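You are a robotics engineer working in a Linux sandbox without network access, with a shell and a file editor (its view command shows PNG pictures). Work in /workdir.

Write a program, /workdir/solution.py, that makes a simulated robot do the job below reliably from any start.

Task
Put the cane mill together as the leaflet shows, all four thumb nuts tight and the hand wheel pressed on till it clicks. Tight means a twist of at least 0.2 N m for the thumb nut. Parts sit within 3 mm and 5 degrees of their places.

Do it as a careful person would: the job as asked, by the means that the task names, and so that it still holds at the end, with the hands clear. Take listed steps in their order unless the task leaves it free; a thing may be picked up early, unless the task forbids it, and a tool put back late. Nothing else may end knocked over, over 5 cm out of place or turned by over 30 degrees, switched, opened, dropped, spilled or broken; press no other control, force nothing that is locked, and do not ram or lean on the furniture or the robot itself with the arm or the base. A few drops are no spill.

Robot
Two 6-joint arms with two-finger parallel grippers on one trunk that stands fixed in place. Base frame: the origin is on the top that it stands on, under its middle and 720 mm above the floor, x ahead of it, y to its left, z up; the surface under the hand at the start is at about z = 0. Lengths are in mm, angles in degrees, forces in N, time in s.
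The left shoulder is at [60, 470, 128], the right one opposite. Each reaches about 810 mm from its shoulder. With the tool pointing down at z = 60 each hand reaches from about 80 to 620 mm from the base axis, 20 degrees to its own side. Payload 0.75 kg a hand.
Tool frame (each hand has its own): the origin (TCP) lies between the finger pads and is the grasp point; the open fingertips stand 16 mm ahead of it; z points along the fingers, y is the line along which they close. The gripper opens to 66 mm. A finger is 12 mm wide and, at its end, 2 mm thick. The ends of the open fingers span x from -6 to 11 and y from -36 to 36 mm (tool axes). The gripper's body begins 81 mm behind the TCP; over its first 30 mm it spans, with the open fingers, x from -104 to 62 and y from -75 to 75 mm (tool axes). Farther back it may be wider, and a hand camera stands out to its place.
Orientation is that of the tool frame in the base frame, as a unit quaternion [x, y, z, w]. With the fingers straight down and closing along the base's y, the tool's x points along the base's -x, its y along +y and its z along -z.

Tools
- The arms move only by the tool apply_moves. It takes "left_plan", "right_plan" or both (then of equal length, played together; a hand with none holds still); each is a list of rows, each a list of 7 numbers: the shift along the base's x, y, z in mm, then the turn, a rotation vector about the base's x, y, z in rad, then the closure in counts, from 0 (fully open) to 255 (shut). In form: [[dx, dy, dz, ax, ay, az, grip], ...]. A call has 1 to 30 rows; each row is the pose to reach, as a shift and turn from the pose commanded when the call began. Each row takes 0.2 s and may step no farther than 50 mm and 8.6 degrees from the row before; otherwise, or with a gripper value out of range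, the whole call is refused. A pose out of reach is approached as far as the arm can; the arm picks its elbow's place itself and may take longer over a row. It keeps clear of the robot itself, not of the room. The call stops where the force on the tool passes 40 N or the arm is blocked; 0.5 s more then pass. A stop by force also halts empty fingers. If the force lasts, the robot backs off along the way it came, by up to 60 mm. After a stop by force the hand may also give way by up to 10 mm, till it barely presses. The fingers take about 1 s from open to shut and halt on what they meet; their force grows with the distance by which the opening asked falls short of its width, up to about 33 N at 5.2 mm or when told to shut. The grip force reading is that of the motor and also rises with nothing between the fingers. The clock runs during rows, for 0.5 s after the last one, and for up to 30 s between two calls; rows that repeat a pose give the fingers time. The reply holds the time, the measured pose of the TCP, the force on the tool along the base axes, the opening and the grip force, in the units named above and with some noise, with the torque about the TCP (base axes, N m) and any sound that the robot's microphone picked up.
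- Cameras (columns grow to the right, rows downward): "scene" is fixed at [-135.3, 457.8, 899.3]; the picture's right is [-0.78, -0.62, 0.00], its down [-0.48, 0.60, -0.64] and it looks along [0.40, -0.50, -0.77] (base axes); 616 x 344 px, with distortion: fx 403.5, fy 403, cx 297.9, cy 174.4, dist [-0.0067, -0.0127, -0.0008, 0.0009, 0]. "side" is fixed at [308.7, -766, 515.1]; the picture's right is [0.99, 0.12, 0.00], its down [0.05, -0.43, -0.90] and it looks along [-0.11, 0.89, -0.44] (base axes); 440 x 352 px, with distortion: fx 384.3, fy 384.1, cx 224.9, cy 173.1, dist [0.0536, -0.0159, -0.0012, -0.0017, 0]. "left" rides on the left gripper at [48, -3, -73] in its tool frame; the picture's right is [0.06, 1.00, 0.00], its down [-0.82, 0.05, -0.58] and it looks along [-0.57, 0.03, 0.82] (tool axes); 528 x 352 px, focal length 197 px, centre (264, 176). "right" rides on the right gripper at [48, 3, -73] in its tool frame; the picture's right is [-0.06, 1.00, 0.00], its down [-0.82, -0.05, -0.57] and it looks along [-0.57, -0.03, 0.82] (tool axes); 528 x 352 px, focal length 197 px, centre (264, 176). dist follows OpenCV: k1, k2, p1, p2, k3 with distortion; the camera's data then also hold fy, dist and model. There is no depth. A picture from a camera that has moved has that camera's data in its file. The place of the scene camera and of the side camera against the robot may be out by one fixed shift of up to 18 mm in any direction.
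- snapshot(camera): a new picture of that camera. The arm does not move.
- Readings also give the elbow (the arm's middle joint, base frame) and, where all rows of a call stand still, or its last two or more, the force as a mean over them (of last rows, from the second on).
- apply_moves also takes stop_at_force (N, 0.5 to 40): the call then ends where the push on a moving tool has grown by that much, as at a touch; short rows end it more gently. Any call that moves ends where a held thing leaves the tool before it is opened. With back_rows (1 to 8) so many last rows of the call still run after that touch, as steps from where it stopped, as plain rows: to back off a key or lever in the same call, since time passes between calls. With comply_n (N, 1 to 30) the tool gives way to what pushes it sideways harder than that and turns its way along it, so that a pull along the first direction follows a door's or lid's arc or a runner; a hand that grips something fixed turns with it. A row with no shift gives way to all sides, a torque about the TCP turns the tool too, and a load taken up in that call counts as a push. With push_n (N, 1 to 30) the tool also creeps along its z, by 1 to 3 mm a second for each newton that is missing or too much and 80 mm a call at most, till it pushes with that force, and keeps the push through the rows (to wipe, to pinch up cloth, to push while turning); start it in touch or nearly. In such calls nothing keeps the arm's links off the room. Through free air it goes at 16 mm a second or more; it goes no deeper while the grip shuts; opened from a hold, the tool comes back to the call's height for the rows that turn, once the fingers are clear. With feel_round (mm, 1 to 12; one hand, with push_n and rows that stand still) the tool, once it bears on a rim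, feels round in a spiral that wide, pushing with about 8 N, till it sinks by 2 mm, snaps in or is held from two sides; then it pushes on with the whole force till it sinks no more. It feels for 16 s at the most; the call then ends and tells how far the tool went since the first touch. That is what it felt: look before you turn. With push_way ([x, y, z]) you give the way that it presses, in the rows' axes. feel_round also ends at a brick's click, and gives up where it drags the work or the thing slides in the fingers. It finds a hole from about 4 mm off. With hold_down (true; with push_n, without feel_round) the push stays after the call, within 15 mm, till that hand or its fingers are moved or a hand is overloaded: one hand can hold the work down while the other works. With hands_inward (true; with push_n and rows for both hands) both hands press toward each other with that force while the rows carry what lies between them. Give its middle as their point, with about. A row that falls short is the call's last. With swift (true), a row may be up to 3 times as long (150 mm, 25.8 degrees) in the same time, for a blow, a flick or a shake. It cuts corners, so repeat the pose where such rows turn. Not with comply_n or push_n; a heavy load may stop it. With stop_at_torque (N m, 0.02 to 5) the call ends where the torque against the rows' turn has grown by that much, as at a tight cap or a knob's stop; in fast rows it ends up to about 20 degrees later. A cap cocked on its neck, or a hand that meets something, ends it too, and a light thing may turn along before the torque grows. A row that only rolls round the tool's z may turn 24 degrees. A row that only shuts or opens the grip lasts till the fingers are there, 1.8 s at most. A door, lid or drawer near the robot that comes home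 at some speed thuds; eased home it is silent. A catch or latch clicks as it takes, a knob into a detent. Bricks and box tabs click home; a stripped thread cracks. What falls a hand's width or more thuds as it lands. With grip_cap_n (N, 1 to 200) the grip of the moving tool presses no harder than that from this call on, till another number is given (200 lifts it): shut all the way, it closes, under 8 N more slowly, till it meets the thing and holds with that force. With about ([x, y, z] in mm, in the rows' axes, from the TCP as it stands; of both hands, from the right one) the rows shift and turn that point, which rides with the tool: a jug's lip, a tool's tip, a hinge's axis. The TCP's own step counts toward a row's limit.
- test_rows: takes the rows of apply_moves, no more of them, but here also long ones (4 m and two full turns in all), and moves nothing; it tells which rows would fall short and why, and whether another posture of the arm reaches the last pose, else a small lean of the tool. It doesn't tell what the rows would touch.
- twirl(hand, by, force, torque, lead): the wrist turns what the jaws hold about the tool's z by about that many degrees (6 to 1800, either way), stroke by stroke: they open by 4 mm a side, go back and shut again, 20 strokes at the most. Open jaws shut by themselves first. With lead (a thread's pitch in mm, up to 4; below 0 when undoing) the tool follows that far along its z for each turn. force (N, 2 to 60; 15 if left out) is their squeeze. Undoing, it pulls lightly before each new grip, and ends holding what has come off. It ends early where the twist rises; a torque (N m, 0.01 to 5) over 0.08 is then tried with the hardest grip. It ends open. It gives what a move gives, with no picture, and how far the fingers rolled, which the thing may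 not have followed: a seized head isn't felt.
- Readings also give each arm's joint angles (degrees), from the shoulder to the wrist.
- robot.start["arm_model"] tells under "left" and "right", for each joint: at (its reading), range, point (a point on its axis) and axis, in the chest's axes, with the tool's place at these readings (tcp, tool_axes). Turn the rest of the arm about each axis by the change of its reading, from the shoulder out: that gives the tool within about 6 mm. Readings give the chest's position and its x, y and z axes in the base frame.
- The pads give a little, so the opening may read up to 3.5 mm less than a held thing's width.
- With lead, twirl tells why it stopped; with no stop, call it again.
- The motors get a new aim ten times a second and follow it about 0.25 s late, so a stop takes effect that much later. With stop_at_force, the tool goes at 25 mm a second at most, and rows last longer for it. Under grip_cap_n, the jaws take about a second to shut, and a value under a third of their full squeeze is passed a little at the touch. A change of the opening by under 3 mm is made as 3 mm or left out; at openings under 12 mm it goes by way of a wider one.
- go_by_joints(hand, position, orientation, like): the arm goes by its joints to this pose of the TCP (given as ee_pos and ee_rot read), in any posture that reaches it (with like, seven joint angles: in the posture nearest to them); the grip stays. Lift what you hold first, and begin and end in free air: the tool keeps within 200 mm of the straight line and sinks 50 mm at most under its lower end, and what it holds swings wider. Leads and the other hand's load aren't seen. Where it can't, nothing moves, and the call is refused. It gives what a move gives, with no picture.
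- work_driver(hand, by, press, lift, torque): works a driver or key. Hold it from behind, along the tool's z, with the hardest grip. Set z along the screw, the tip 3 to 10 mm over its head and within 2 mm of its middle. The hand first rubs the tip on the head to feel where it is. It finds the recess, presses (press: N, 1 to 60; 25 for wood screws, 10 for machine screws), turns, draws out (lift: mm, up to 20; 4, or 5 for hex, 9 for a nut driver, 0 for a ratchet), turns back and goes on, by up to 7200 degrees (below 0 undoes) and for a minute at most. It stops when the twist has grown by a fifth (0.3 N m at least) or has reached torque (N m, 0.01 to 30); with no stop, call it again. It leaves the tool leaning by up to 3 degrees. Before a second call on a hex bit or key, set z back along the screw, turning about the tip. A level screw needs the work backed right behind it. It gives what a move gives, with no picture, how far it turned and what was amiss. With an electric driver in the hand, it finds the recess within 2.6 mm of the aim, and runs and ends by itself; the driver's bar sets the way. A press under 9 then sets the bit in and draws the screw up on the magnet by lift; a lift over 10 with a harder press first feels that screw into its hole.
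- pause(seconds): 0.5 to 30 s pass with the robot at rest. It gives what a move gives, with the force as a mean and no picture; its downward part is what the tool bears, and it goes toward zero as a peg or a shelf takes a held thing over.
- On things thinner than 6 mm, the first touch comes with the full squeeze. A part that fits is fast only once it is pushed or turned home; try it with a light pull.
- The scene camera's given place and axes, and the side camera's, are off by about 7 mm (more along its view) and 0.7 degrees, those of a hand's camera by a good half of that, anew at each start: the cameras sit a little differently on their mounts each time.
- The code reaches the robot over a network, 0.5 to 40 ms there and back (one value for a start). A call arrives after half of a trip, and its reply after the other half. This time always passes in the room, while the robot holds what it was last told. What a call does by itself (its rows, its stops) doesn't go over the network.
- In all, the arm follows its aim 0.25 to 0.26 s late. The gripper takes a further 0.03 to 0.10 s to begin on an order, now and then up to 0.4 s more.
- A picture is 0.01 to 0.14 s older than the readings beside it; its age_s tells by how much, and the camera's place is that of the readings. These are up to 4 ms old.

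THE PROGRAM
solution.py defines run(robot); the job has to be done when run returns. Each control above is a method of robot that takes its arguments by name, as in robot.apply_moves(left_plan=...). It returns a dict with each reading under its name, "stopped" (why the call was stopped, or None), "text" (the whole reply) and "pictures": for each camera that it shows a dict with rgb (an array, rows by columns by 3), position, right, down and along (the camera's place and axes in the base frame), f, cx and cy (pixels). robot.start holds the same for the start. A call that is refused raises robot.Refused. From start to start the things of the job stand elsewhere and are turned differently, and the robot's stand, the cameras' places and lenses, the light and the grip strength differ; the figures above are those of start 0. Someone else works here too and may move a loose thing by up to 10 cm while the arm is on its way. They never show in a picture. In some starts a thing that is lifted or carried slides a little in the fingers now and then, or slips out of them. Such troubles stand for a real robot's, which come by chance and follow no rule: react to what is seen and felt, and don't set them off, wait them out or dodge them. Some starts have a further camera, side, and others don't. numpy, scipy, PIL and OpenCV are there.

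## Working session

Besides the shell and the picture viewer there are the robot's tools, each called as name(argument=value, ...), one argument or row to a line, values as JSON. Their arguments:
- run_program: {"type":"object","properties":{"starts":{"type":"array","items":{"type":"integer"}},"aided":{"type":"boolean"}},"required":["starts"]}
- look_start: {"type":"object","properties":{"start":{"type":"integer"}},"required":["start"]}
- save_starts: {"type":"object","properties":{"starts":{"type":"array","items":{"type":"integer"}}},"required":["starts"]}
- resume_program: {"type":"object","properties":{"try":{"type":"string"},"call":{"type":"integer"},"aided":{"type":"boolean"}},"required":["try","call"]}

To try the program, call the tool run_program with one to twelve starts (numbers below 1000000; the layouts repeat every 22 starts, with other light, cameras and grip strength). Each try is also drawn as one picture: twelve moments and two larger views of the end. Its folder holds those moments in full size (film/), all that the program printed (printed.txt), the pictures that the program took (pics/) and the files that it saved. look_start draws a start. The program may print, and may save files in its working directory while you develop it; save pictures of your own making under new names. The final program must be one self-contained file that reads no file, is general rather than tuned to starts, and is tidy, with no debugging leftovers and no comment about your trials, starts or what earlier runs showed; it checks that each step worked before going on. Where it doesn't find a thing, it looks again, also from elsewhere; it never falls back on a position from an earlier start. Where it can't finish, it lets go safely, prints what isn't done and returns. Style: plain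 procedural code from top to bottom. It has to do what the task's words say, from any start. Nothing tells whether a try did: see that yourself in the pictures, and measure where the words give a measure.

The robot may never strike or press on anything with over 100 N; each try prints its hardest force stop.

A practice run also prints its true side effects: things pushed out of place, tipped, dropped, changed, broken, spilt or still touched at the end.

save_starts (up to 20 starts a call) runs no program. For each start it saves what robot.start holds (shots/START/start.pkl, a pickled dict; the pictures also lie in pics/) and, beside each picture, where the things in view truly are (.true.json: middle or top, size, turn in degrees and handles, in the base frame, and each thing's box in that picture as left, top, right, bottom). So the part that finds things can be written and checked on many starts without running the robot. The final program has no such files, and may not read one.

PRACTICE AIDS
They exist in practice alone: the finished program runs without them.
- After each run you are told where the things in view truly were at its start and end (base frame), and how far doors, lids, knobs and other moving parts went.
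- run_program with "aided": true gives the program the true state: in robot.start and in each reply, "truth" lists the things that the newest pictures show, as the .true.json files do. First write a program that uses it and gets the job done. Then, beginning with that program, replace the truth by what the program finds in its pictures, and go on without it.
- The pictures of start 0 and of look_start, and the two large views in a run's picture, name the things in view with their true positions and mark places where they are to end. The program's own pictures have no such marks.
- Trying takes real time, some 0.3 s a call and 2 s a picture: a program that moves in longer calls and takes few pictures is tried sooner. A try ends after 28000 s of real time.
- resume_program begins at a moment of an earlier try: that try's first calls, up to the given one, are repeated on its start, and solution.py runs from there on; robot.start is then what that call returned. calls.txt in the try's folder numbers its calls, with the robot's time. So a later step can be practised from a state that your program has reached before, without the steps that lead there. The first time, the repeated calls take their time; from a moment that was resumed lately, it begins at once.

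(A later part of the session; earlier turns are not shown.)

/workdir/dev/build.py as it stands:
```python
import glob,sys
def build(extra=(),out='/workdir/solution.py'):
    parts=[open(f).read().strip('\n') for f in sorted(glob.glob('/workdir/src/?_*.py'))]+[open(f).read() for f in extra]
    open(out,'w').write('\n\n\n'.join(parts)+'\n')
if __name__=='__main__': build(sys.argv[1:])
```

```bash
cd /workdir && cat src/j_task.py
```

```text
# ---------------------------------------------------------------- taking and leaving things

def confirm(arm, thing):
    """Looks, and makes sure that the thing is about where it should be. One that is held or fitted may be hidden."""
    look(arm, thing)
    if not thing.seen and (thing.seen is False or thing.parent is None):
        thing.lost = thing.parent is not arm
        raise RuntimeError(f"the {thing.kind} isn't seen where it should be")


def grasp(thing, plan, approach=ABOVE, way=Z):
    """Comes from that far along that way, looking as it goes, and shuts the fingers on the thing.

    A grip that fails costs more from then on.
    """
    arm, grip = plan.arm, plan.grip

    def over(height):
        return pose(height * way) @ where(thing) @ grip.at @ grip.skew

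    grip.cost += 2
    use(arm)
    set_opening(arm, grip.opening)
    travel(arm, over(approach))
    if thing.parent is None:
        loosen(thing, resting_doubt(thing.kind, 3, 3))
    confirm(arm, thing)
    for height in np.arange(22, approach - 10, 25)[::-1]:
        home_in(arm, over(height), 3, tries=4)
    confirm(arm, thing)
    need(clearances(arm, over(0), 22 * way, arm.opening - 4, obstacles(but=thing)).min() > 0,
         f"there is no room for the fingers round the {thing.kind}")
    home_in(arm, over(8), 2.5, tries=4, point=PINCH)
    home_in(arm, over(0), 1.8, point=PINCH)
    set_opening(arm, 0)
    need(max(grip.width - 4, 0.6) < arm.opening < grip.width + 3, f"the fingers missed the {thing.kind}")
    thing.grip, grip.cost = grip, grip.cost - 2
    attach(thing, arm, spread(1.5, 2.5))


def pick_up(thing, plan, home):
    """Lifts the thing; home is where it goes if it has to be put down."""
    thing.home = home
    grasp(thing, plan)
    glide(plan.arm, shift(0, 0, ABOVE) @ where(plan.arm))
    confirm(plan.arm, thing)


def let_go(thing, parent, at, doubt, away):
    """Opens the fingers and backs off; the thing should then have about that pose on that parent.

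    A hand that springs aside as it opens is first brought back, lest a finger drag the thing along.
    """
    arm, start = thing.parent, where(thing.parent)
    set_opening(arm, arm.opening + 12)
    attach(thing, parent, doubt)
    thing.local = at
    for _ in range(3):
        if abs((inverse(start) @ where(arm))[1, 3]) > 4:
            glide(arm, pose(2 * unit(away)) @ start)
    retreat(arm, away, start)
    look(arm, thing)


def set_down(thing, goal):
    arm = thing.parent

    def over(height):
        return shift(0, 0, height) @ goal @ inverse(thing.local)

    travel(arm, over(ABOVE))
    look(arm)
    for height, mm in ((20, 3), (8, 2.5), (0, 2)):
        home_in(arm, over(height), mm, tries=4, point=thing.local[:3, 3])
    let_go(thing, None, settled(thing.kind, where(thing)), resting_doubt(thing.kind, 4, 4), ABOVE * Z)


# ---------------------------------------------------------------- putting parts in their seats
# A seat is a pose in the frame's axes. A part goes in against the direction out, over the last
# entry mm; one that is let go drop mm short slides home by itself.

def make_step(name, kind, seat, entry, drop=0.0, gate=None, out=Z):
    turns = range(0, 360, 18) if kind in ROUND else (0, 180)
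    return SimpleNamespace(name=name, kind=kind, seats=[seat @ spin(Z, angle) for angle in turns], seat=seat,
                           entry=entry, drop=drop, gate=gate, out=out, thing=None)


THREAD_TOP, COVER_TOP, PITCH = 155.0, 144.2, 1.25
PAN = make_step("juice pan", "pan", shift(0, 0, BASE_TOP), 143, gate=68)
SHORT_ROLLER = make_step("short roller", "short roller", shift(0, 0, CHEEK_TOP) @ spin(X, -90), 108, gate=31)
BLOCKS = [make_step(hand + " block", "block", shift(0, 40 * SIDE[hand], CHEEK_TOP), 87, 4) for hand in HANDS[::-1]]
LONG_ROLLER = make_step("long roller", "long roller", shift(0, 0, 117) @ spin(X, -90), 66, gate=31)
SADDLES = [make_step(hand + " saddle", "saddle", shift(0, 40 * SIDE[hand], 117), 45, 10) for hand in HANDS]
COVER = make_step("cover", "cover", shift(0, 0, 141), 21)
NUTS = [make_step(f"thumb nut {1 + index}", "nut", shift(*STUDS[stud], THREAD_TOP), STUD_TOP - THREAD_TOP)
        for index, stud in enumerate((0, 3, 1, 2))]
WHEEL = make_step("hand wheel", "wheel", shift(0, -59.8, 117) @ spin(X, 90), 20, out=-Y)


def on_frame(thing):
    return inverse(where(world.frame)) @ where(thing)


def misfit(step):
    """How far out of its seat the part still is, how far beside it, and by how many degrees it is turned."""
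    off = gap(step.seat, on_frame(step.thing))
    if step.kind in ROUND:
        off[3:] = np.arccos(np.clip(step.seat[:3, 2] @ on_frame(step.thing)[:3, 2], -1, 1)) * X
    height = off[:3] @ step.out
    return height, np.linalg.norm(off[:3] - height * step.out), np.degrees(np.linalg.norm(off[3:]))


def way_out(step):
    return where(world.frame)[:3, :3] @ step.out


def tool_for(step, height, aside=np.zeros(3)):
    """The tool's pose that holds the part so far out of its seat."""
    return where(world.frame) @ pose(height * step.out + aside) @ step.seat @ inverse(step.thing.local)


def fetch(step):
    """Picks the part up in a grip that lets it go to its seat; where there is none, by way of another spot."""
    if step.thing and step.thing.parent and step.thing.grip is step.grip:
        return
    frame, step.grip = where(world.frame), None
    goals = [frame @ pose(step.drop * step.out) @ seat for seat in step.seats]
    away = (step.entry + 15 - step.drop) * way_out(step)
    loose = [thing for thing in world.things if thing.kind == step.kind and not thing.parent]
    step.thing = thing = step.thing or min(loose, key=lambda thing: apart(where(thing), goals[0])[0])
    for _ in range(4):
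        if thing.parent:
            set_down(thing, thing.home)
        plan = plan_carry(thing, where(thing), goals, GRIPS[step.kind], away)
        if plan:
            step.arm, step.grip = plan.arm, plan.grip
            step.seat = pose(-step.drop * step.out) @ inverse(frame) @ plan.goal
            return pick_up(thing, plan, where(thing))
        stopover = plan_shifting(thing, goals, away)
        need(stopover, f"no hand can take the {step.kind}")
        pick_up(thing, stopover, stopover.goal)
    raise RuntimeError(f"no hand can bring the {step.kind} to its seat")


def feel_in(step, depth):
    """Presses the part on lightly until it is that near its seat, trying round about where it sticks."""
    before, stuck = np.inf, 0
    for _ in range(22):
        height = misfit(step)[0]
        if height < depth:
            return True
        stuck, before = (stuck + 1 if height > before - 0.7 else 0), height
        aside = min(stuck // 3, 2) * spin(step.out, 137 * stuck)[:3, 0]
        press(step.thing.parent, tool_for(step, max(height - (1 if stuck else 3), depth - 1), aside), -way_out(step), 5)
    return False


def has_room(step):
    """Whether the hand can take the part to its seat, as the part now lies in the fingers."""
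    arm, away = step.thing.parent, (step.entry - step.drop) * way_out(step)
    return clearances(arm, tool_for(step, step.drop), away, arm.opening, obstacles(but=step.thing)).min() > -1.5


def enter(step):
    """Brings the part before its seat. One with holes is then felt onto its studs or its shaft."""
    thing, arm = step.thing, step.thing.parent
    travel(arm, tool_for(step, step.entry + 16))
    loosen(world.frame, resting_doubt("frame", 1, 0.5))
    confirm(arm, thing)
    fitted = [other for other in world.things if other.parent is world.frame]
    world.frame.lost = world.frame.seen is False and not any(other.seen for other in fitted)
    need(not world.frame.lost, "the frame isn't where it was")
    if not has_room(step):
        set_down(thing, thing.home)
        raise RuntimeError(f"the {step.kind} has slid too far in the fingers")
    home_in(arm, tool_for(step, step.entry + 8), 2.5, tries=5, point=thing.local[:3, 3])
    look(arm)
    if not step.gate:
        depth = step.entry - (10 if step is WHEEL else 4.5)
        feel_in(step, depth)
        look(arm)
        need(misfit(step)[0] < depth + 1.5 and misfit(step)[1] < 5.5, f"the {step.kind} doesn't go on")


def descend(step, height):
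    """Takes the part down to that height over its seat, in short stretches, feeling its way past each snag."""
    for _ in range(12):
        left = misfit(step)[0] - height
        if left < 2:
            return
        stretch = min(left, 30, 0.6 * left + 1 if left < 20 else left - 6)
        glide(step.thing.parent, tool_for(step, height + left - stretch), stop_at_force=16)
        still = misfit(step)[0] - height
        if still > max(left - 0.6 * stretch, 3):
            look(step.thing.parent)
            need(has_room(step), f"the {step.kind} has turned in the fingers")
            if not feel_in(step, height + max(still - 3, 2.5)):
                return


def lower(step, drop):
    """Takes the part down to so far over its seat. One that goes between the cheeks is lined up just above them."""
    arm = step.thing.parent
    if step.gate and misfit(step)[0] > step.gate:
        descend(step, step.gate)
        look(arm)
        home_in(arm, tool_for(step, step.gate), 1.8, tries=6, point=step.thing.local[:3, 3])
        feel_in(step, step.gate - 14)
    for _ in range(2):
        if misfit(step)[0] > drop + 2:
            descend(step, drop)
            look(arm)
    for _ in range(6 if step.gate else 0):
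        if misfit(step)[1] > 1.2:
            glide(arm, tool_for(step, 0.5))
    need(misfit(step)[0] < step.drop + 3.5 and misfit(step)[1] < 5, f"the {step.kind} doesn't go down")


def sits(step):
    height, beside, degrees = misfit(step)
    return abs(height) < 3.5 and beside < (2.4 if step.gate else 3.5) and degrees < 7


def fit(step):
    """Puts a part into its seat from above, or mends how it sits there."""
    mending = step.thing and step.thing.parent is world.frame
    if mending:
        look_over(where(step.thing)[:3, 3], 2, step.thing)
        if step.thing.seen and sits(step):
            return
        grasp(step.thing, step, max(step.entry + 15, ABOVE))
    else:
        fetch(step)
        enter(step)
    if step.kind != "nut":
        lower(step, 0 if mending and misfit(step)[0] < step.drop + 4 else step.drop)
    doubt = spread([0.6, 2.0 if step.gate else 0.6, 1 + step.drop / 5], 1.5)
    let_go(step.thing, world.frame, step.seat, doubt, max(step.entry + 12 - misfit(step)[0], 35) * Z)
    if not step.thing.seen:
        look_over(where(step.thing)[:3, 3], 2, step.thing)
    step.thing.lost = not step.thing.seen
    need(step.thing.seen, f"the {step.kind} isn't seen in its seat")
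    need(sits(step), f"the {step.kind} doesn't sit right")


def found_on_way_in(step):
    """Whether a part that went missing near its seat is in it, or caught on its way in."""
    thing, (last, beside, _) = step.thing, misfit(step)
    deepest = min(last, 0) if step.kind == "nut" and thing.parent else 0
    for height, doubt in ((deepest, 2), (step.entry / 2, step.entry / 3)) if beside < 30 else ():
        attach(thing, world.frame, spread(1 + doubt * abs(step.out), 2))
        thing.local, thing.lost = pose(height * step.out) @ step.seat, False
        look_over(where(thing)[:3, 3], 3, thing)
        thing.lost = not thing.seen
        if thing.seen:
            return True
    return False
```

```bash
cd /workdir && cat src/k_nuts.py src/l_run.py
```

```text
# ---------------------------------------------------------------- the thumb nuts

NUT_OPENING, NUT_GRIP_HEIGHT, TIGHT = 39.0, 18.5, 0.2


def spindle(arm):
    return np.degrees(joints_now(arm)[5])


def over_nut(arm, step, angle, height=0.0):
    """The tool's pose upright on the nut's axis, with the last joint at that angle."""
    z = np.clip(on_frame(step.thing)[2, 3], COVER_TOP, STUD_TOP) + NUT_GRIP_HEIGHT + height
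    tool = where(world.frame) @ shift(*step.seat[:2, 3], z) @ DOWN
    return tool @ spin(Z, angle - np.degrees(joints_at(arm, tool)[5]))


def plan_strokes(step):
    """The hand that best turns the nut, and the widest span of its last joint that has room."""
    arm = min(world.arms.values(), key=lambda arm: strain_along(arm, over_nut(arm, step, 0), 30 * Z))
    others, spans = obstacles(but=step.thing), [[]]
    for angle in range(-150, 151, 10):
        if np.isfinite(crowding(arm, over_nut(arm, step, angle), 10 * Z, NUT_OPENING, others)):
            spans[-1].append(angle)
        else:
            spans.append([])
    span = max(spans, key=len)
    need(len(span) > 6, "there is no room to turn the nut")
    return arm, span[0], span[-1]


def grip_nut(arm, step, angle):
    """Lifts the open fingers off the cover, turns them to that angle, centres them on the nut and shuts them."""
    glide(arm, over_nut(arm, step, spindle(arm), 4))
    roll(arm, angle - spindle(arm))
    loosen(step.thing, spread([0.5, 0.5, 1.0], 1))
    look(arm, step.thing)
    home_in(arm, over_nut(arm, step, spindle(arm)), 2.0, 2.0, tries=6)
    set_opening(arm, 0)
    need(22 < arm.opening < 28, "the fingers missed the nut")


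def twist(arm, steps, enough=np.inf):
    """Turns on in small steps until the wrist bears enough torque. Tells how much it bore, with its own friction."""
    torques = [0.0, 0.0]
    while len(torques) < 2 + steps and min(torques[-2:]) < enough:
        roll(arm, 3)
        torques.append(-np.dot(world.reply[arm.hand + "_moment"], arm.reading[:3, 2]))
    return np.convolve(torques, [0.5, 0.5]).max()


def tighten(step):
    """Runs the nut down stroke by stroke, then nips it up and measures the twist that it takes."""
    arm, first, last = plan_strokes(step)
    use(arm)
    set_opening(arm, NUT_OPENING)
    travel(arm, over_nut(arm, step, first, 35))
    aim_afresh(arm)
    friction = twist(arm, 4)
    confirm(arm, step.thing)
    home_in(arm, over_nut(arm, step, spindle(arm), 14), 2.5, 2.0, tries=4)
    torque, seated = 0.0, on_frame(step.thing)[2, 3] < COVER_TOP + 2.5
    for count in range(6 + 5400 // (last - first)):
        grip_nut(arm, step, first + (count % 3 * 7 if seated else 0))
        torque = twist(arm, 7, friction + TIGHT + 0.06) - friction if seated else 0.0
        if torque < 0.07:
            angle, low = spindle(arm), on_frame(step.thing)[2, 3] < COVER_TOP + 3.5
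            seated = not roll(arm, last - angle, PITCH * (last - angle) / 360, 11 if low else 20, stop_at_torque=0.15)
            step.thing.local = shift(0, 0, -PITCH * (spindle(arm) - angle) / 360) @ step.thing.local
        set_opening(arm, NUT_OPENING)
        if torque > TIGHT + 0.02:
            break
    retreat(arm, 35 * Z)
    look(arm, step.thing)
    need(torque > TIGHT + 0.02, "the nut doesn't get tight")
    need(on_frame(step.thing)[2, 3] < COVER_TOP + 3.5, "the nut binds before it is down")


# ---------------------------------------------------------------- the hand wheel

GEAR_FACE, ROLLER_PLAY = 62.4, 2.9


def back_roller(arm):
    """Sets the shut fingertips against the gear at the long roller's far end."""
    def behind(distance, angle):
        end = on_frame(LONG_ROLLER.thing)[1, 3] + GEAR_FACE
        tips = where(world.frame) @ shift(0, end + distance, 117) @ spin(X, 90) @ spin(Z, angle)
        return tips @ shift(-PINCH[0], 0, -16)

    away, others = -45 * way_out(WHEEL), obstacles(arm)
    angle = min(range(0, 360, 15), key=lambda angle: strain_along(arm, behind(13, angle), away * [1, 1, 0])
                + crowding(arm, behind(13, angle), away, 0, others))
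    set_opening(arm, 40)
    travel(arm, behind(50, angle))
    look(arm, LONG_ROLLER.thing)
    set_opening(arm, 0)
    home_in(arm, behind(15, angle), 3, tries=4)
    home_in(arm, behind(2, angle), 3, tries=4)


def clicked():
    """Whether the wheel was heard to snap home, and not to pop off since."""
    return max(world.heard.rfind("snap"), world.heard.rfind("click")) > world.heard.rfind("pop")


def squeeze_wheel(step):
    """Slides the wheel onto the long roller and squeezes it ever harder between the two hands until it clicks."""
    arm, other = sorted(world.arms.values(), key=lambda arm: arm is not step.arm)
    enter(step)
    back_roller(other)
    inward, backing = as_read(arm, -way_out(step)), as_read(other, way_out(step))
    still = [[0, 0, 0, 0, 0, 0, 255]] * 8
    call("apply_moves", left_plan=still, right_plan=still, push_n=6, hands_inward=True)
    for force in np.minimum(np.arange(10, 46, 2), 35):
        if not clicked():
            bear((arm, force * inward), (other, force * backing))
    for force in (12, 4, 0):
        bear((arm, force * inward), (other, force * backing))
    retreat(other, -45 * way_out(step))
    need(clicked(), "the wheel doesn't click home")


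def centre_roller(step):
    """Pulls the wheel lightly until its roller meets the stop, and pushes it from there nearly to mid play."""
    arm, inward, pulled = step.arm, as_read(step.arm, -way_out(step)), []
    while len(pulled) < 5 or len(pulled) < 20 and pulled[-1] > pulled[-3] + 0.25:
        bear((arm, -(10 if pulled else 6) * inward))
        pulled.append(misfit(step)[0])
    step.thing.local = pose((ROLLER_PLAY - misfit(step)[0]) * way_out(step) @ where(arm)[:3, :3]) @ step.thing.local
    for _ in range(20):
        pushing = -force_on(arm) @ inward
        if misfit(step)[0] > 1.1 and pushing < 16:
            bear((arm, max(pushing + 2.5, 2) * inward))
    for _ in range(3):
        bear((arm, 0))
    LONG_ROLLER.thing.local = LONG_ROLLER.seat


def fit_wheel(step):
    """Presses the wheel on, or takes hold of it again where it is on, and leaves it and its roller in their places."""
    if step.thing and step.thing.parent is world.frame:
        grasp(step.thing, step, ABOVE, way_out(step))
    else:
        world.heard = world.heard if step.thing and step.thing.parent else ""
        fetch(step)
    if not clicked():
        squeeze_wheel(step)
    centre_roller(step)
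    let_go(step.thing, world.frame, on_frame(step.thing), spread([0.6, 2, 0.6], 1.5), 50 * way_out(step))
    look_over(where(step.thing)[:3, 3], 2)
    need(clicked() and -1.8 < misfit(step)[0] < 3, "the wheel doesn't sit right")
# ---------------------------------------------------------------- the job

STACK = [PAN, SHORT_ROLLER, *BLOCKS, LONG_ROLLER, *SADDLES, COVER]
JOB = ([(fit, step) for step in STACK] + [(action, step) for step in NUTS for action in (fit, tighten)]
       + [(tighten, step) for step in NUTS] + [(fit_wheel, WHEEL)])


def attempt(action, *arguments, **options):
    """Tells whether the action went through, and prints the trouble if it didn't."""
    try:
        action(*arguments, **options)
        return True
    except (RuntimeError, ValueError, world.robot.Refused) as trouble:
        print("Trouble:", str(trouble).split(";")[0])
        return False


def draw_back(step):
    """Gets the hands clear of the work; a part that isn't fast yet comes along."""
    for arm in world.arms.values():
        if apart(where(arm), rest_pose(arm))[0] > 40:
            aim_afresh(arm)
            if not held_by(arm):
                set_opening(arm, min(arm.opening + 12, 66))
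                if rooms([(gripper_shape(round(arm.opening)), where(arm))], obstacles(arm), 16).min() < 15:
                    retreat(arm, -45 * where(arm)[:3, 2] if abs(where(arm)[2, 2]) < 0.4 else 45 * Z)
            elif misfit(step)[1] < 15 and misfit(step)[0] < step.entry + 10 and not (step is WHEEL and clicked()):
                retreat(arm, (step.entry + 16 - misfit(step)[0]) * way_out(step))


def recover(step):
    """Draws back, and finds what has gone missing."""
    draw_back(step)
    for thing in [thing for thing in world.things if thing.lost]:
        if not (thing is step.thing and found_on_way_in(step)):
            find_again(thing)


def carry_out(action, step):
    return attempt(action, step) or any(attempt(recover, step) and attempt(action, step) for _ in range(7))


def let_go_safely(step):
    """Puts a part that is still held back where it was taken, or else down where it is."""
    attempt(draw_back, step)
    thing = step.thing
    if thing and is_arm(thing.parent) and not (step is WHEEL and clicked()):
        if not attempt(set_down, thing, thing.home) and is_arm(thing.parent):
            attempt(glide, thing.parent, shift(0, 0, -where(thing)[2, 3]) @ where(thing.parent), stop_at_force=12)
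    if thing and is_arm(thing.parent):
        attempt(let_go, thing, None, where(thing), spread(5, 5), -45 * where(thing.parent)[:3, 2])


def assemble():
    while JOB and carry_out(*JOB[0]):
        JOB.pop(0)
    if JOB:
        let_go_safely(JOB[0][1])


def unfold():
    """Takes the hands up and back from wherever they begin, and parks them."""
    for arm in world.arms.values():
        x, y, z = arm.reading[:3, 3]
        glide(arm, pose([min(x, 240), y, max(z, 250)], arm.reading[:3, :3]), 25)
    for arm in world.arms.values():
        park(arm)
        aim_afresh(arm)


def run(robot):
    world.robot, world.reply = robot, robot.start
    for hand in HANDS:
        add_arm(hand, robot.start)
    if any(attempt(unfold) for _ in range(3)) and any(attempt(survey) for _ in range(3)):
        assemble()
    for arm in world.arms.values():
        attempt(park, arm)
    undone = dict.fromkeys(step.name for _, step in JOB)
    print("Not done: " + ", ".join(undone) if undone else "The mill is put together.")
```

```bash
cd /workdir && python3 dev/build.py && python3 -m py_compile solution.py && rm -rf __pycache__ && wc solution.py && awk 'length>120' solution.py | wc -l && grep -nE "open\(|pickle|truth|import os|import time|workdir|TODO|debug|trace" solution.py; python3 -m pyflakes solution.py 2>&1 | head; md5sum solution.py; cp solution.py /tmp/solution_v7.py
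```

```text
 1942 11611 91508 solution.py
0
python3.13: No module named pyflakes
90630a1c435bb8d1537393802374d169  solution.py
```

run_program(
  starts=[8,15,20,21,104,105,106,107,110,111],
  aided=false,
)

```text
start 8: the simulator could not run this start; take another

start 15: the simulator could not run this start; take another

start 20: the program ran to its end; ended at 1487 s after 1120 calls; force stops 0; side effects: none; picture: runs/052_start20/film.png
truly, at the start (base frame, mm): cane mill frame middle [270.0, -34.0, 93.0], turned -88.0 degrees; short roller middle [107.0, 186.0, 35.0], turned 2.0 degrees; long roller middle [181.0, 188.0, 35.0], turned 2.0 degrees; juice pan middle [294.0, 127.0, 24.0], turned -88.0 degrees; nylon block middle [293.0, 257.0, 33.0], turned -88.0 degrees; brass saddle middle [306.0, -185.0, 24.0], turned -88.0 degrees; nylon block middle [296.0, 202.0, 33.0], turned -88.0 degrees; brass saddle middle [171.0, -190.0, 24.0], turned -88.0 degrees; mill cover middle [313.0, -288.0, 23.0], turned -88.0 degrees; thumb nut middle [125.0, 50.0, 20.0], turned -88.0 degrees; thumb nut middle [127.0, -10.0, 20.0], turned -88.0 degrees; thumb nut middle [129.0, -70.0, 20.0], turned -88.0 degrees; thumb nut middle [132.0, -130.0, 20.0], turned -88.0 degrees; hand wheel middle [170.0, -295.0, 41.0], turned -88.0 degrees; cane mill leaflet middle [502.0, -10.0, 333.0], turned -91.0 degrees; cane mill board middle [225.0, -36.0, 12.0], turned -88.0 degrees
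truly, at the end (base frame, mm): cane mill frame middle [270.0, -34.0, 93.0], turned -88.0 degrees; short roller middle [269.0, -28.0, 86.0], turned 2.0 degrees; long roller middle [269.0, -42.0, 128.0], turned 2.0 degrees; juice pan middle [271.0, -32.0, 44.0], turned -88.0 degrees; nylon block middle [267.0, 7.0, 108.0], turned -88.0 degrees; brass saddle middle [268.0, 6.0, 141.0], turned -88.0 degrees; nylon block middle [270.0, -75.0, 108.0], turned -88.0 degrees; brass saddle middle [271.0, -75.0, 141.0], turned 92.0 degrees; mill cover middle [269.0, -34.0, 164.0], turned 92.0 degrees; thumb nut middle [241.0, 5.0, 165.0], turned -9.0 degrees; thumb nut middle [295.0, 7.0, 165.0], turned 86.0 degrees; thumb nut middle [244.0, -75.0, 165.0], turned -90.0 degrees; thumb nut middle [298.0, -73.0, 165.0], turned 34.0 degrees; hand wheel middle [273.0, -123.0, 130.0], turned 2.0 degrees; cane mill board middle [225.0, -36.0, 12.0], turned -88.0 degrees
The mill is put together.

start 21: the program ran to its end; ended at 1537 s after 1126 calls; force stops 0; side effects: none; picture: runs/052_start21/film.png
truly, at the start (base frame, mm): cane mill frame middle [250.0, 50.0, 93.0], turned -88.0 degrees; short roller middle [90.0, 273.0, 35.0], turned 2.0 degrees; long roller middle [164.0, 274.0, 35.0], turned 2.0 degrees; juice pan middle [276.0, 211.0, 24.0], turned -88.0 degrees; nylon block middle [277.0, 341.0, 33.0], turned -88.0 degrees; brass saddle middle [285.0, -101.0, 24.0], turned -88.0 degrees; nylon block middle [279.0, 286.0, 33.0], turned -88.0 degrees; brass saddle middle [150.0, -104.0, 24.0], turned -88.0 degrees; mill cover middle [291.0, -204.0, 23.0], turned -88.0 degrees; thumb nut middle [106.0, 136.0, 20.0], turned -88.0 degrees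; thumb nut middle [108.0, 77.0, 20.0], turned -88.0 degrees; thumb nut middle [109.0, 17.0, 20.0], turned -88.0 degrees; thumb nut middle [111.0, -43.0, 20.0], turned -88.0 degrees; hand wheel middle [148.0, -209.0, 41.0], turned -88.0 degrees; cane mill leaflet middle [500.0, 18.0, 333.0], turned -91.0 degrees
truly, at the end (base frame, mm): cane mill frame middle [251.0, 50.0, 93.0], turned -88.0 degrees; short roller middle [250.0, 57.0, 86.0], turned 2.0 degrees; long roller middle [251.0, 42.0, 128.0], turned 1.0 degrees; juice pan middle [250.0, 52.0, 44.0], turned -88.0 degrees; nylon block middle [249.0, 90.0, 108.0], turned -89.0 degrees; brass saddle middle [249.0, 91.0, 141.0], turned 91.0 degrees; nylon block middle [251.0, 11.0, 108.0], turned -88.0 degrees; brass saddle middle [251.0, 10.0, 141.0], turned 91.0 degrees; mill cover middle [250.0, 50.0, 164.0], turned -89.0 degrees; thumb nut middle [222.0, 90.0, 165.0], turned 1.0 degrees; thumb nut middle [276.0, 91.0, 165.0], turned -139.0 degrees; thumb nut middle [225.0, 10.0, 165.0], turned -132.0 degrees; thumb nut middle [279.0, 11.0, 165.0], turned -156.0 degrees; hand wheel middle [253.0, -38.0, 127.0], turned 1.0 degrees; cane mill board middle [206.0, 49.0, 12.0], turned -88.0 degrees
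Trouble: the block slipped out of the fingers
Trouble: the wheel slipped out of the fingers
The mill is put together.

start 104: the program ran to its end; ended at 754 s after 389 calls; force stops 0; side effects: none; picture: runs/052_start104/film.png
truly, at the start (base frame, mm): cane mill frame middle [252.0, 26.0, 93.0], turned -92.0 degrees; short roller middle [103.0, 257.0, 35.0], turned -2.0 degrees; long roller middle [177.0, 254.0, 35.0], turned -2.0 degrees; juice pan middle [286.0, 186.0, 24.0], turned -92.0 degrees; nylon block middle [294.0, 315.0, 33.0], turned -92.0 degrees; brass saddle middle [277.0, -126.0, 24.0], turned -92.0 degrees; nylon block middle [293.0, 260.0, 33.0], turned -92.0 degrees; brass saddle middle [143.0, -123.0, 24.0], turned -92.0 degrees; mill cover middle [278.0, -229.0, 23.0], turned -92.0 degrees; thumb nut middle [112.0, 120.0, 20.0], turned -92.0 degrees; thumb nut middle [110.0, 60.0, 20.0], turned -92.0 degrees; thumb nut middle [109.0, 0.0, 20.0], turned -92.0 degrees; thumb nut middle [107.0, -60.0, 20.0], turned -92.0 degrees; hand wheel middle [135.0, -227.0, 41.0], turned -92.0 degrees
truly, at the end (base frame, mm): cane mill frame middle [252.0, 27.0, 93.0], turned -92.0 degrees; short roller middle [251.0, 33.0, 86.0], turned -2.0 degrees; long roller middle [251.0, 19.0, 128.0], turned -2.0 degrees; juice pan middle [251.0, 28.0, 44.0], turned -92.0 degrees; nylon block middle [252.0, 67.0, 108.0], turned 88.0 degrees; brass saddle middle [253.0, 67.0, 141.0], turned 88.0 degrees; nylon block middle [250.0, -13.0, 108.0], turned -91.0 degrees; brass saddle middle [250.0, -13.0, 141.0], turned -91.0 degrees; mill cover middle [252.0, 26.0, 164.0], turned -91.0 degrees; thumb nut middle [112.0, 120.0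, 20.0], turned -92.0 degrees; thumb nut middle [147.0, 38.0, 20.0], turned -88.0 degrees; thumb nut middle [109.0, 0.0, 20.0], turned -92.0 degrees; thumb nut middle [107.0, -60.0, 20.0], turned -92.0 degrees; hand wheel middle [135.0, -227.0, 41.0], turned -92.0 degrees; cane mill board middle [207.0, 28.0, 12.0], turned -92.0 degrees
Trouble: the nut isn't seen where it should be
Trouble: no hand can take the nut
Trouble: no hand can take the nut
Trouble: no hand can take the nut
Trouble: no hand can take the nut
Trouble: no hand can take the nut
Trouble: no hand can take the nut
Trouble: no hand can take the nut
Not done: thumb nut 1, thumb nut 2, thumb nut 3, thumb nut 4, hand wheel

start 105: the program ran to its end; ended at 1426 s after 1072 calls; force stops 0; side effects: none; picture: runs/052_start105/film.png
truly, at the start (base frame, mm): cane mill frame middle [256.0, 47.0, 93.0], turned -90.0 degrees; short roller middle [102.0, 274.0, 35.0], turned 0.0 degrees; long roller middle [176.0, 273.0, 35.0], turned 0.0 degrees; juice pan middle [286.0, 207.0, 24.0], turned -90.0 degrees; nylon block middle [291.0, 337.0, 33.0], turned -90.0 degrees; brass saddle middle [287.0, -105.0, 24.0], turned -90.0 degrees; nylon block middle [291.0, 282.0, 33.0], turned -90.0 degrees; brass saddle middle [152.0, -105.0, 24.0], turned -90.0 degrees; mill cover middle [290.0, -208.0, 23.0], turned -90.0 degrees; thumb nut middle [114.0, 137.0, 20.0], turned -90.0 degrees; thumb nut middle [114.0, 77.0, 20.0], turned -90.0 degrees; thumb nut middle [114.0, 17.0, 20.0], turned -90.0 degrees; thumb nut middle [115.0, -43.0, 20.0], turned -90.0 degrees; hand wheel middle [147.0, -209.0, 41.0], turned -90.0 degrees; cane mill leaflet middle [495.0, 14.0, 333.0],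 turned -88.0 degrees
truly, at the end (base frame, mm): cane mill frame middle [256.0, 48.0, 93.0], turned -90.0 degrees; short roller middle [256.0, 54.0, 86.0], turned 0.0 degrees; long roller middle [256.0, 39.0, 128.0], turned 0.0 degrees; juice pan middle [256.0, 48.0, 44.0], turned -90.0 degrees; nylon block middle [256.0, 88.0, 108.0], turned -90.0 degrees; brass saddle middle [256.0, 88.0, 141.0], turned 90.0 degrees; nylon block middle [256.0, 8.0, 108.0], turned -90.0 degrees; brass saddle middle [256.0, 7.0, 141.0], turned 90.0 degrees; mill cover middle [255.0, 47.0, 164.0], turned -90.0 degrees; thumb nut middle [229.0, 88.0, 165.0], turned 33.0 degrees; thumb nut middle [283.0, 88.0, 165.0], turned -5.0 degrees; thumb nut middle [229.0, 8.0, 165.0], turned -144.0 degrees; thumb nut middle [283.0, 8.0, 165.0], turned 95.0 degrees; hand wheel middle [256.0, -41.0, 127.0], turned 0.0 degrees; cane mill board middle [211.0, 48.0, 12.0], turned -90.0 degrees
The mill is put together.

start 106: the program ran to its end; ended at 1479 s after 1101 calls; force stops 0; side effects: none; picture: runs/052_start106/film.png
truly, at the start (base frame, mm): cane mill frame middle [269.0, -30.0, 93.0], turned -88.0 degrees; short roller middle [109.0, 193.0, 35.0], turned 1.0 degrees; long roller middle [183.0, 194.0, 35.0], turned 1.0 degrees; juice pan middle [295.0, 131.0, 24.0], turned -88.0 degrees; nylon block middle [296.0, 261.0, 33.0], turned -88.0 degrees; brass saddle middle [303.0, -181.0, 24.0], turned -88.0 degrees; nylon block middle [298.0, 206.0, 33.0], turned -88.0 degrees; brass saddle middle [168.0, -184.0, 24.0], turned -88.0 degrees; mill cover middle [309.0, -284.0, 23.0], turned -88.0 degrees; thumb nut middle [125.0, 56.0, 20.0],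 turned -88.0 degrees; thumb nut middle [126.0, -4.0, 20.0], turned -88.0 degrees; thumb nut middle [128.0, -63.0, 20.0], turned -88.0 degrees; thumb nut middle [129.0, -123.0, 20.0], turned -88.0 degrees; hand wheel middle [166.0, -289.0, 41.0], turned -88.0 degrees; cane mill leaflet middle [502.0, 15.0, 333.0], turned -87.0 degrees; cane mill board middle [224.0, -31.0, 12.0], turned -88.0 degrees
truly, at the end (base frame, mm): cane mill frame middle [269.0, -30.0, 93.0], turned -89.0 degrees; short roller middle [269.0, -25.0, 86.0], turned 1.0 degrees; long roller middle [269.0, -39.0, 128.0], turned 1.0 degrees; juice pan middle [269.0, -29.0, 44.0], turned -88.0 degrees; nylon block middle [267.0, 11.0, 108.0], turned -89.0 degrees; brass saddle middle [267.0, 9.0, 141.0], turned -89.0 degrees; nylon block middle [269.0, -71.0, 108.0], turned -89.0 degrees; brass saddle middle [269.0, -71.0, 141.0], turned 91.0 degrees; mill cover middle [268.0, -31.0, 164.0], turned -89.0 degrees; thumb nut middle [241.0, 9.0, 165.0], turned -2.0 degrees; thumb nut middle [295.0, 11.0, 165.0], turned 133.0 degrees; thumb nut middle [243.0, -71.0, 165.0], turned -154.0 degrees; thumb nut middle [297.0, -69.0, 165.0], turned 98.0 degrees; hand wheel middle [272.0, -119.0, 127.0], turned 1.0 degrees; cane mill board middle [224.0, -31.0, 12.0], turned -89.0 degrees
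Trouble: a pose is out of reach
The mill is put together.

start 107: the program ran to its end; ended at 1480 s after 1123 calls; force stops 0; side effects: none; picture: runs/052_start107/film.png
truly, at the start (base frame, mm): cane mill frame middle [255.0, -12.0, 93.0], turned -93.0 degrees; short roller middle [111.0, 222.0, 35.0], turned -3.0 degrees; long roller middle [185.0, 217.0, 35.0], turned -3.0 degrees; juice pan middle [292.0, 146.0, 24.0], turned -93.0 degrees; nylon block middle [303.0, 276.0, 33.0], turned -93.0 degrees; brass saddle middle [277.0, -165.0, 24.0], turned -93.0 degrees; nylon block middle [301.0, 221.0, 33.0], turned -93.0 degrees; brass saddle middle [142.0, -159.0, 24.0], turned -93.0 degrees; mill cover middle [275.0, -268.0, 23.0], turned -93.0 degrees; thumb nut middle [117.0, 85.0, 20.0], turned -93.0 degrees; thumb nut middle [114.0, 25.0, 20.0], turned -93.0 degrees; thumb nut middle [111.0, -35.0, 20.0], turned -93.0 degrees; thumb nut middle [108.0, -95.0, 20.0], turned -93.0 degrees; hand wheel middle [132.0, -263.0, 41.0], turned -93.0 degrees; cane mill leaflet middle [511.0, 28.0, 333.0], turned -90.0 degrees; cane mill board middle [210.0, -10.0, 12.0], turned -93.0 degrees
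truly, at the end (base frame, mm): cane mill frame middle [254.0, -12.0, 93.0], turned -93.0 degrees; short roller middle [254.0, -6.0, 86.0], turned -3.0 degrees; long roller middle [254.0, -20.0, 128.0], turned -3.0 degrees; juice pan middle [254.0, -11.0, 44.0], turned -94.0 degrees; nylon block middle [256.0, 29.0, 108.0], turned -93.0 degrees; brass saddle middle [256.0, 28.0, 141.0], turned 87.0 degrees; nylon block middle [252.0, -52.0, 108.0], turned 87.0 degrees; brass saddle middle [252.0, -52.0, 141.0], turned -93.0 degrees; mill cover middle [254.0, -13.0, 164.0], turned -93.0 degrees; thumb nut middle [229.0, 30.0, 165.0], turned -14.0 degrees; thumb nut middle [283.0, 27.0, 165.0], turned -58.0 degrees; thumb nut middle [225.0, -50.0, 165.0], turned 176.0 degrees; thumb nut middle [279.0, -53.0, 165.0], turned 51.0 degrees; hand wheel middle [251.0, -101.0, 128.0], turned -3.0 degrees; cane mill board middle [209.0, -10.0, 12.0], turned -93.0 degrees
Trouble: the nut doesn't go on
Trouble: the nut slipped out of the fingers
The mill is put together.

start 110: the program ran to its end; ended at 1434 s after 1106 calls; force stops 0; side effects: none; picture: runs/052_start110/film.png
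truly, at the start (base frame, mm): cane mill frame middle [266.0, -3.0, 93.0], turned -94.0 degrees; short roller middle [127.0, 234.0, 35.0], turned -4.0 degrees; long roller middle [201.0, 227.0, 35.0], turned -4.0 degrees; juice pan middle [307.0, 155.0, 24.0], turned -94.0 degrees; nylon block middle [321.0, 284.0, 33.0], turned -94.0 degrees; brass saddle middle [286.0, -157.0, 24.0], turned -94.0 degrees; nylon block middle [317.0, 229.0, 33.0], turned -94.0 degrees; brass saddle middle [152.0, -148.0, 24.0], turned -94.0 degrees; mill cover middle [283.0, -260.0, 23.0], turned -94.0 degrees; thumb nut middle [131.0, 96.0, 20.0], turned -94.0 degrees; thumb nut middle [127.0, 36.0, 20.0], turned -94.0 degrees; thumb nut middle [123.0, -24.0, 20.0], turned -94.0 degrees; thumb nut middle [119.0, -84.0, 20.0], turned -94.0 degrees; hand wheel middle [140.0, -252.0, 41.0], turned -94.0 degrees; cane mill leaflet middle [497.0, 23.0, 333.0], turned -88.0 degrees; cane mill board middle [222.0, 0.0, 12.0], turned -94.0 degrees
truly, at the end (base frame, mm): cane mill frame middle [266.0, -3.0, 93.0], turned -94.0 degrees; short roller middle [267.0, 3.0, 86.0], turned -4.0 degrees; long roller middle [266.0, -11.0, 128.0], turned -4.0 degrees; juice pan middle [266.0, -2.0, 44.0], turned -94.0 degrees; nylon block middle [269.0, 37.0, 108.0], turned -94.0 degrees; brass saddle middle [269.0, 37.0, 141.0], turned -94.0 degrees; nylon block middle [264.0, -42.0, 108.0], turned -94.0 degrees; brass saddle middle [263.0, -44.0, 141.0], turned -94.0 degrees; mill cover middle [266.0, -4.0, 164.0], turned 86.0 degrees; thumb nut middle [242.0, 38.0, 165.0], turned -50.0 degrees; thumb nut middle [296.0, 35.0, 165.0], turned 4.0 degrees; thumb nut middle [237.0, -41.0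, 165.0], turned -65.0 degrees; thumb nut middle [291.0, -45.0, 165.0], turned 88.0 degrees; hand wheel middle [262.0, -91.0, 128.0], turned -4.0 degrees; cane mill board middle [222.0, 0.0, 12.0], turned -94.0 degrees
Trouble: a pose is out of reach
The mill is put together.

start 111: the program ran to its end; ended at 209 s after 116 calls; force stops 2, the hardest at 52 N; side effects: none; picture: runs/052_start111/film.png
truly, at the start (base frame, mm): cane mill frame middle [254.0, -5.0, 93.0], turned -88.0 degrees; short roller middle [92.0, 217.0, 35.0], turned 2.0 degrees; long roller middle [166.0, 218.0, 35.0], turned 2.0 degrees; juice pan middle [279.0, 156.0, 24.0], turned -88.0 degrees; nylon block middle [279.0, 286.0, 33.0], turned -88.0 degrees; brass saddle middle [289.0, -156.0, 24.0], turned -88.0 degrees; nylon block middle [281.0, 231.0, 33.0], turned -88.0 degrees; brass saddle middle [154.0, -160.0, 24.0], turned -88.0 degrees; mill cover middle [295.0, -259.0, 23.0], turned -88.0 degrees; thumb nut middle [109.0, 80.0, 20.0], turned -88.0 degrees; thumb nut middle [111.0, 20.0, 20.0], turned -88.0 degrees; thumb nut middle [113.0, -39.0, 20.0], turned -88.0 degrees; thumb nut middle [115.0, -99.0, 20.0], turned -88.0 degrees; hand wheel middle [152.0, -265.0, 41.0], turned -88.0 degrees; cane mill leaflet middle [509.0, 0.0, 333.0], turned -91.0 degrees; cane mill board middle [209.0, -6.0, 12.0], turned -88.0 degrees
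truly, at the end (base frame, mm): cane mill frame middle [197.0, -79.0, 105.0], turned -69.0 degrees; short roller middle [92.0, 216.0, 35.0], turned 2.0 degrees; long roller middle [166.0, 215.0, 35.0], turned 2.0 degrees; juice pan middle [267.0, 74.0, 24.0], turned -91.0 degrees; nylon block middle [280.0, 285.0, 33.0], turned -88.0 degrees; brass saddle middle [299.0, -179.0, 24.0], turned -52.0 degrees; nylon block middle [281.0, 230.0, 33.0], turned -88.0 degrees; brass saddle middle [148.0, -175.0, 24.0], turned -122.0 degrees; mill cover middle [295.0, -259.0, 23.0], turned -88.0 degrees; thumb nut middle [109.0, 80.0, 20.0], turned -88.0 degrees; thumb nut middle [111.0, 20.0, 20.0], turned -88.0 degrees; thumb nut middle [79.0, -39.0, 20.0], turned -59.0 degrees; thumb nut middle [107.0, -109.0, 20.0], turned -94.0 degrees; hand wheel middle [152.0, -266.0, 41.0], turned -88.0 degrees; cane mill board middle [209.0, -7.0, 12.0], turned -88.0 degrees
Trouble: the pan doesn't go down
Trouble: the hand meets something
Trouble: the pan isn't seen where it should be
Trouble: the pan isn't seen where it should be
Trouble: stopped in row 2 (left hand): the force on the tool passed its limit at 52 N (the readings are from after the stop)
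Trouble: the frame isn't where it was
Trouble: the left hand finds no free path
Trouble: the left hand finds no free path
Trouble: stopped in row 8 (left hand): the force on the tool passed its limit at 40 N (the readings are from after the stop)
Not done: juice pan, short roller, right block, left block, long roller, left saddle, right saddle, cover, thumb nut 1, thumb nut 2, thumb nut 3, thumb nut 4, hand wheel
```

View /workdir/runs/052_start111/film.png

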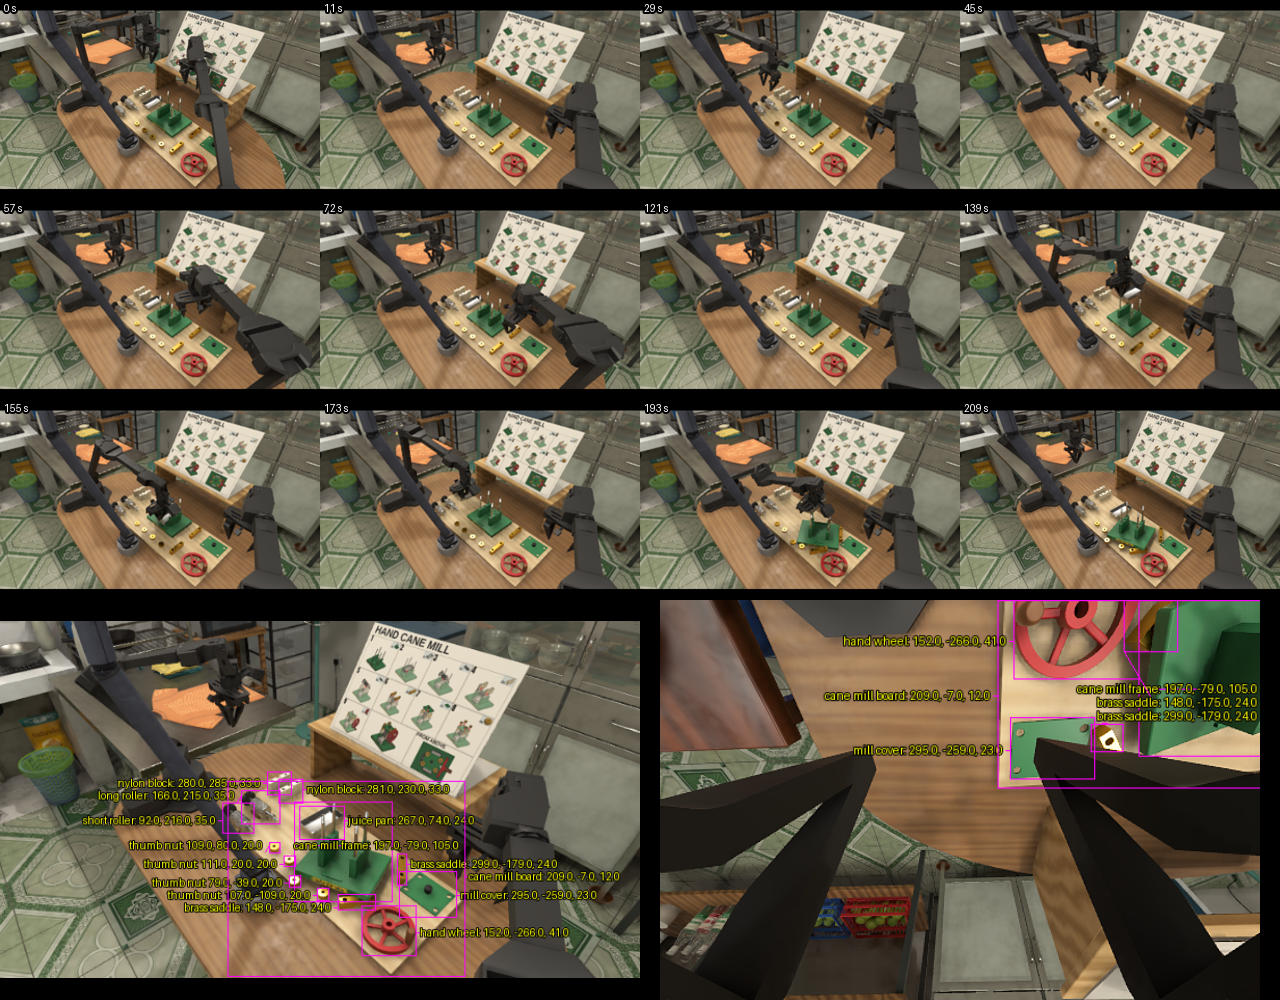

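```bash
cd /workdir; ls runs/052_start111 runs/052_start111/pics | head -80; cut -c1-220 runs/052_start111/calls.txt | sed -n 30,120p
```

```text
runs/052_start111:
calls.txt
film
film.png
pics
printed.txt
solution.py

runs/052_start111/pics:
000_left.json
000_left.png
000_right.json
000_right.png
000_scene.json
000_scene.png
000_side.json
000_side.png
011_left.json
011_left.png
014_left.json
014_left.png
016_left.json
016_left.png
019_left.json
019_left.png
021_left.json
021_left.png
024_left.json
024_left.png
027_left.json
027_left.png
034_right.json
034_right.png
036_right.json
036_right.png
039_right.json
039_right.png
041_right.json
041_right.png
044_right.json
044_right.png
046_right.json
046_right.png
050_right.json
050_right.png
057_left.json
057_left.png
059_left.json
059_left.png
064_left.json
064_left.png
067_left.json
067_left.png
070_left.json
070_left.png
075_left.json
075_left.png
085_left.json
085_left.png
087_left.json
087_left.png
103_left.json
103_left.png
106_left.json
106_left.png
111_left.json
111_left.png
115_left.json
115_left.png
118_left.json
118_left.png
120_left.json
120_left.png
125_left.json
125_left.png
136_left.json
136_left.png
30 63.5 s snapshot
31 68.0 s apply_moves
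32 68.0 s snapshot
33 72.2 s apply_moves
34 72.2 s snapshot
35 77.0 s apply_moves
36 77.0 s snapshot
37 84.0 s apply_moves
38 84.7 s apply_moves
39 84.7 s snapshot
40 121.2 s apply_moves
41 122.4 s apply_moves
42 123.6 s apply_moves
43 127.8 s apply_moves
44 127.8 s snapshot
45 129.8 s apply_moves
46 129.8 s snapshot
47 130.9 s apply_moves
48 131.6 s apply_moves
49 132.8 s apply_moves
50 134.3 s apply_moves
51 134.3 s snapshot
52 138.8 s apply_moves
53 138.8 s snapshot
54 140.3 s apply_moves
55 141.0 s apply_moves
56 141.0 s snapshot
57 143.4 s apply_moves
58 145.7 s apply_moves
59 147.1 s apply_moves
60 147.1 s snapshot
61 148.3 s apply_moves
62 149.0 s apply_moves
63 149.7 s apply_moves
64 150.4 s apply_moves
65 151.2 s apply_moves
66 153.2 s apply_moves
67 154.4 s apply_moves
68 155.2 s apply_moves
69 155.2 s snapshot
70 156.4 s apply_moves
71 156.4 s snapshot
72 158.1 s apply_moves
73 158.8 s apply_moves
74 159.5 s apply_moves
75 160.2 s apply_moves
76 161.0 s apply_moves
77 161.7 s apply_moves
78 162.4 s go_by_joints
79 163.2 s apply_moves
80 164.1 s apply_moves
81 165.3 s apply_moves
82 166.4 s apply_moves
83 167.6 s apply_moves
84 168.7 s apply_moves
85 169.6 s apply_moves
86 169.6 s snapshot
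87 172.9 s apply_moves
88 172.9 s snapshot
89 174.7 s apply_moves
90 175.7 s apply_moves
91 176.4 s go_by_joints
92 179.2 s apply_moves
93 179.2 s snapshot
94 180.9 s go_by_joints
95 182.1 s apply_moves
96 182.1 s snapshot
97 183.4 s go_by_joints
98 184.7 s apply_moves
99 184.7 s snapshot
100 188.5 s apply_moves
101 188.5 s snapshot
102 189.9 s apply_moves
103 190.7 s go_by_joints
104 192.7 s apply_moves
105 192.7 s snapshot
106 194.1 s go_by_joints
107 195.1 s go_by_joints
108 196.0 s go_by_joints
109 198.2 s apply_moves
110 199.7 s apply_moves
111 200.6 s apply_moves
112 201.3 s apply_moves
113 202.0 s apply_moves
114 203.2 s apply_moves
115 203.2 s snapshot
116 208.7 s apply_moves
```

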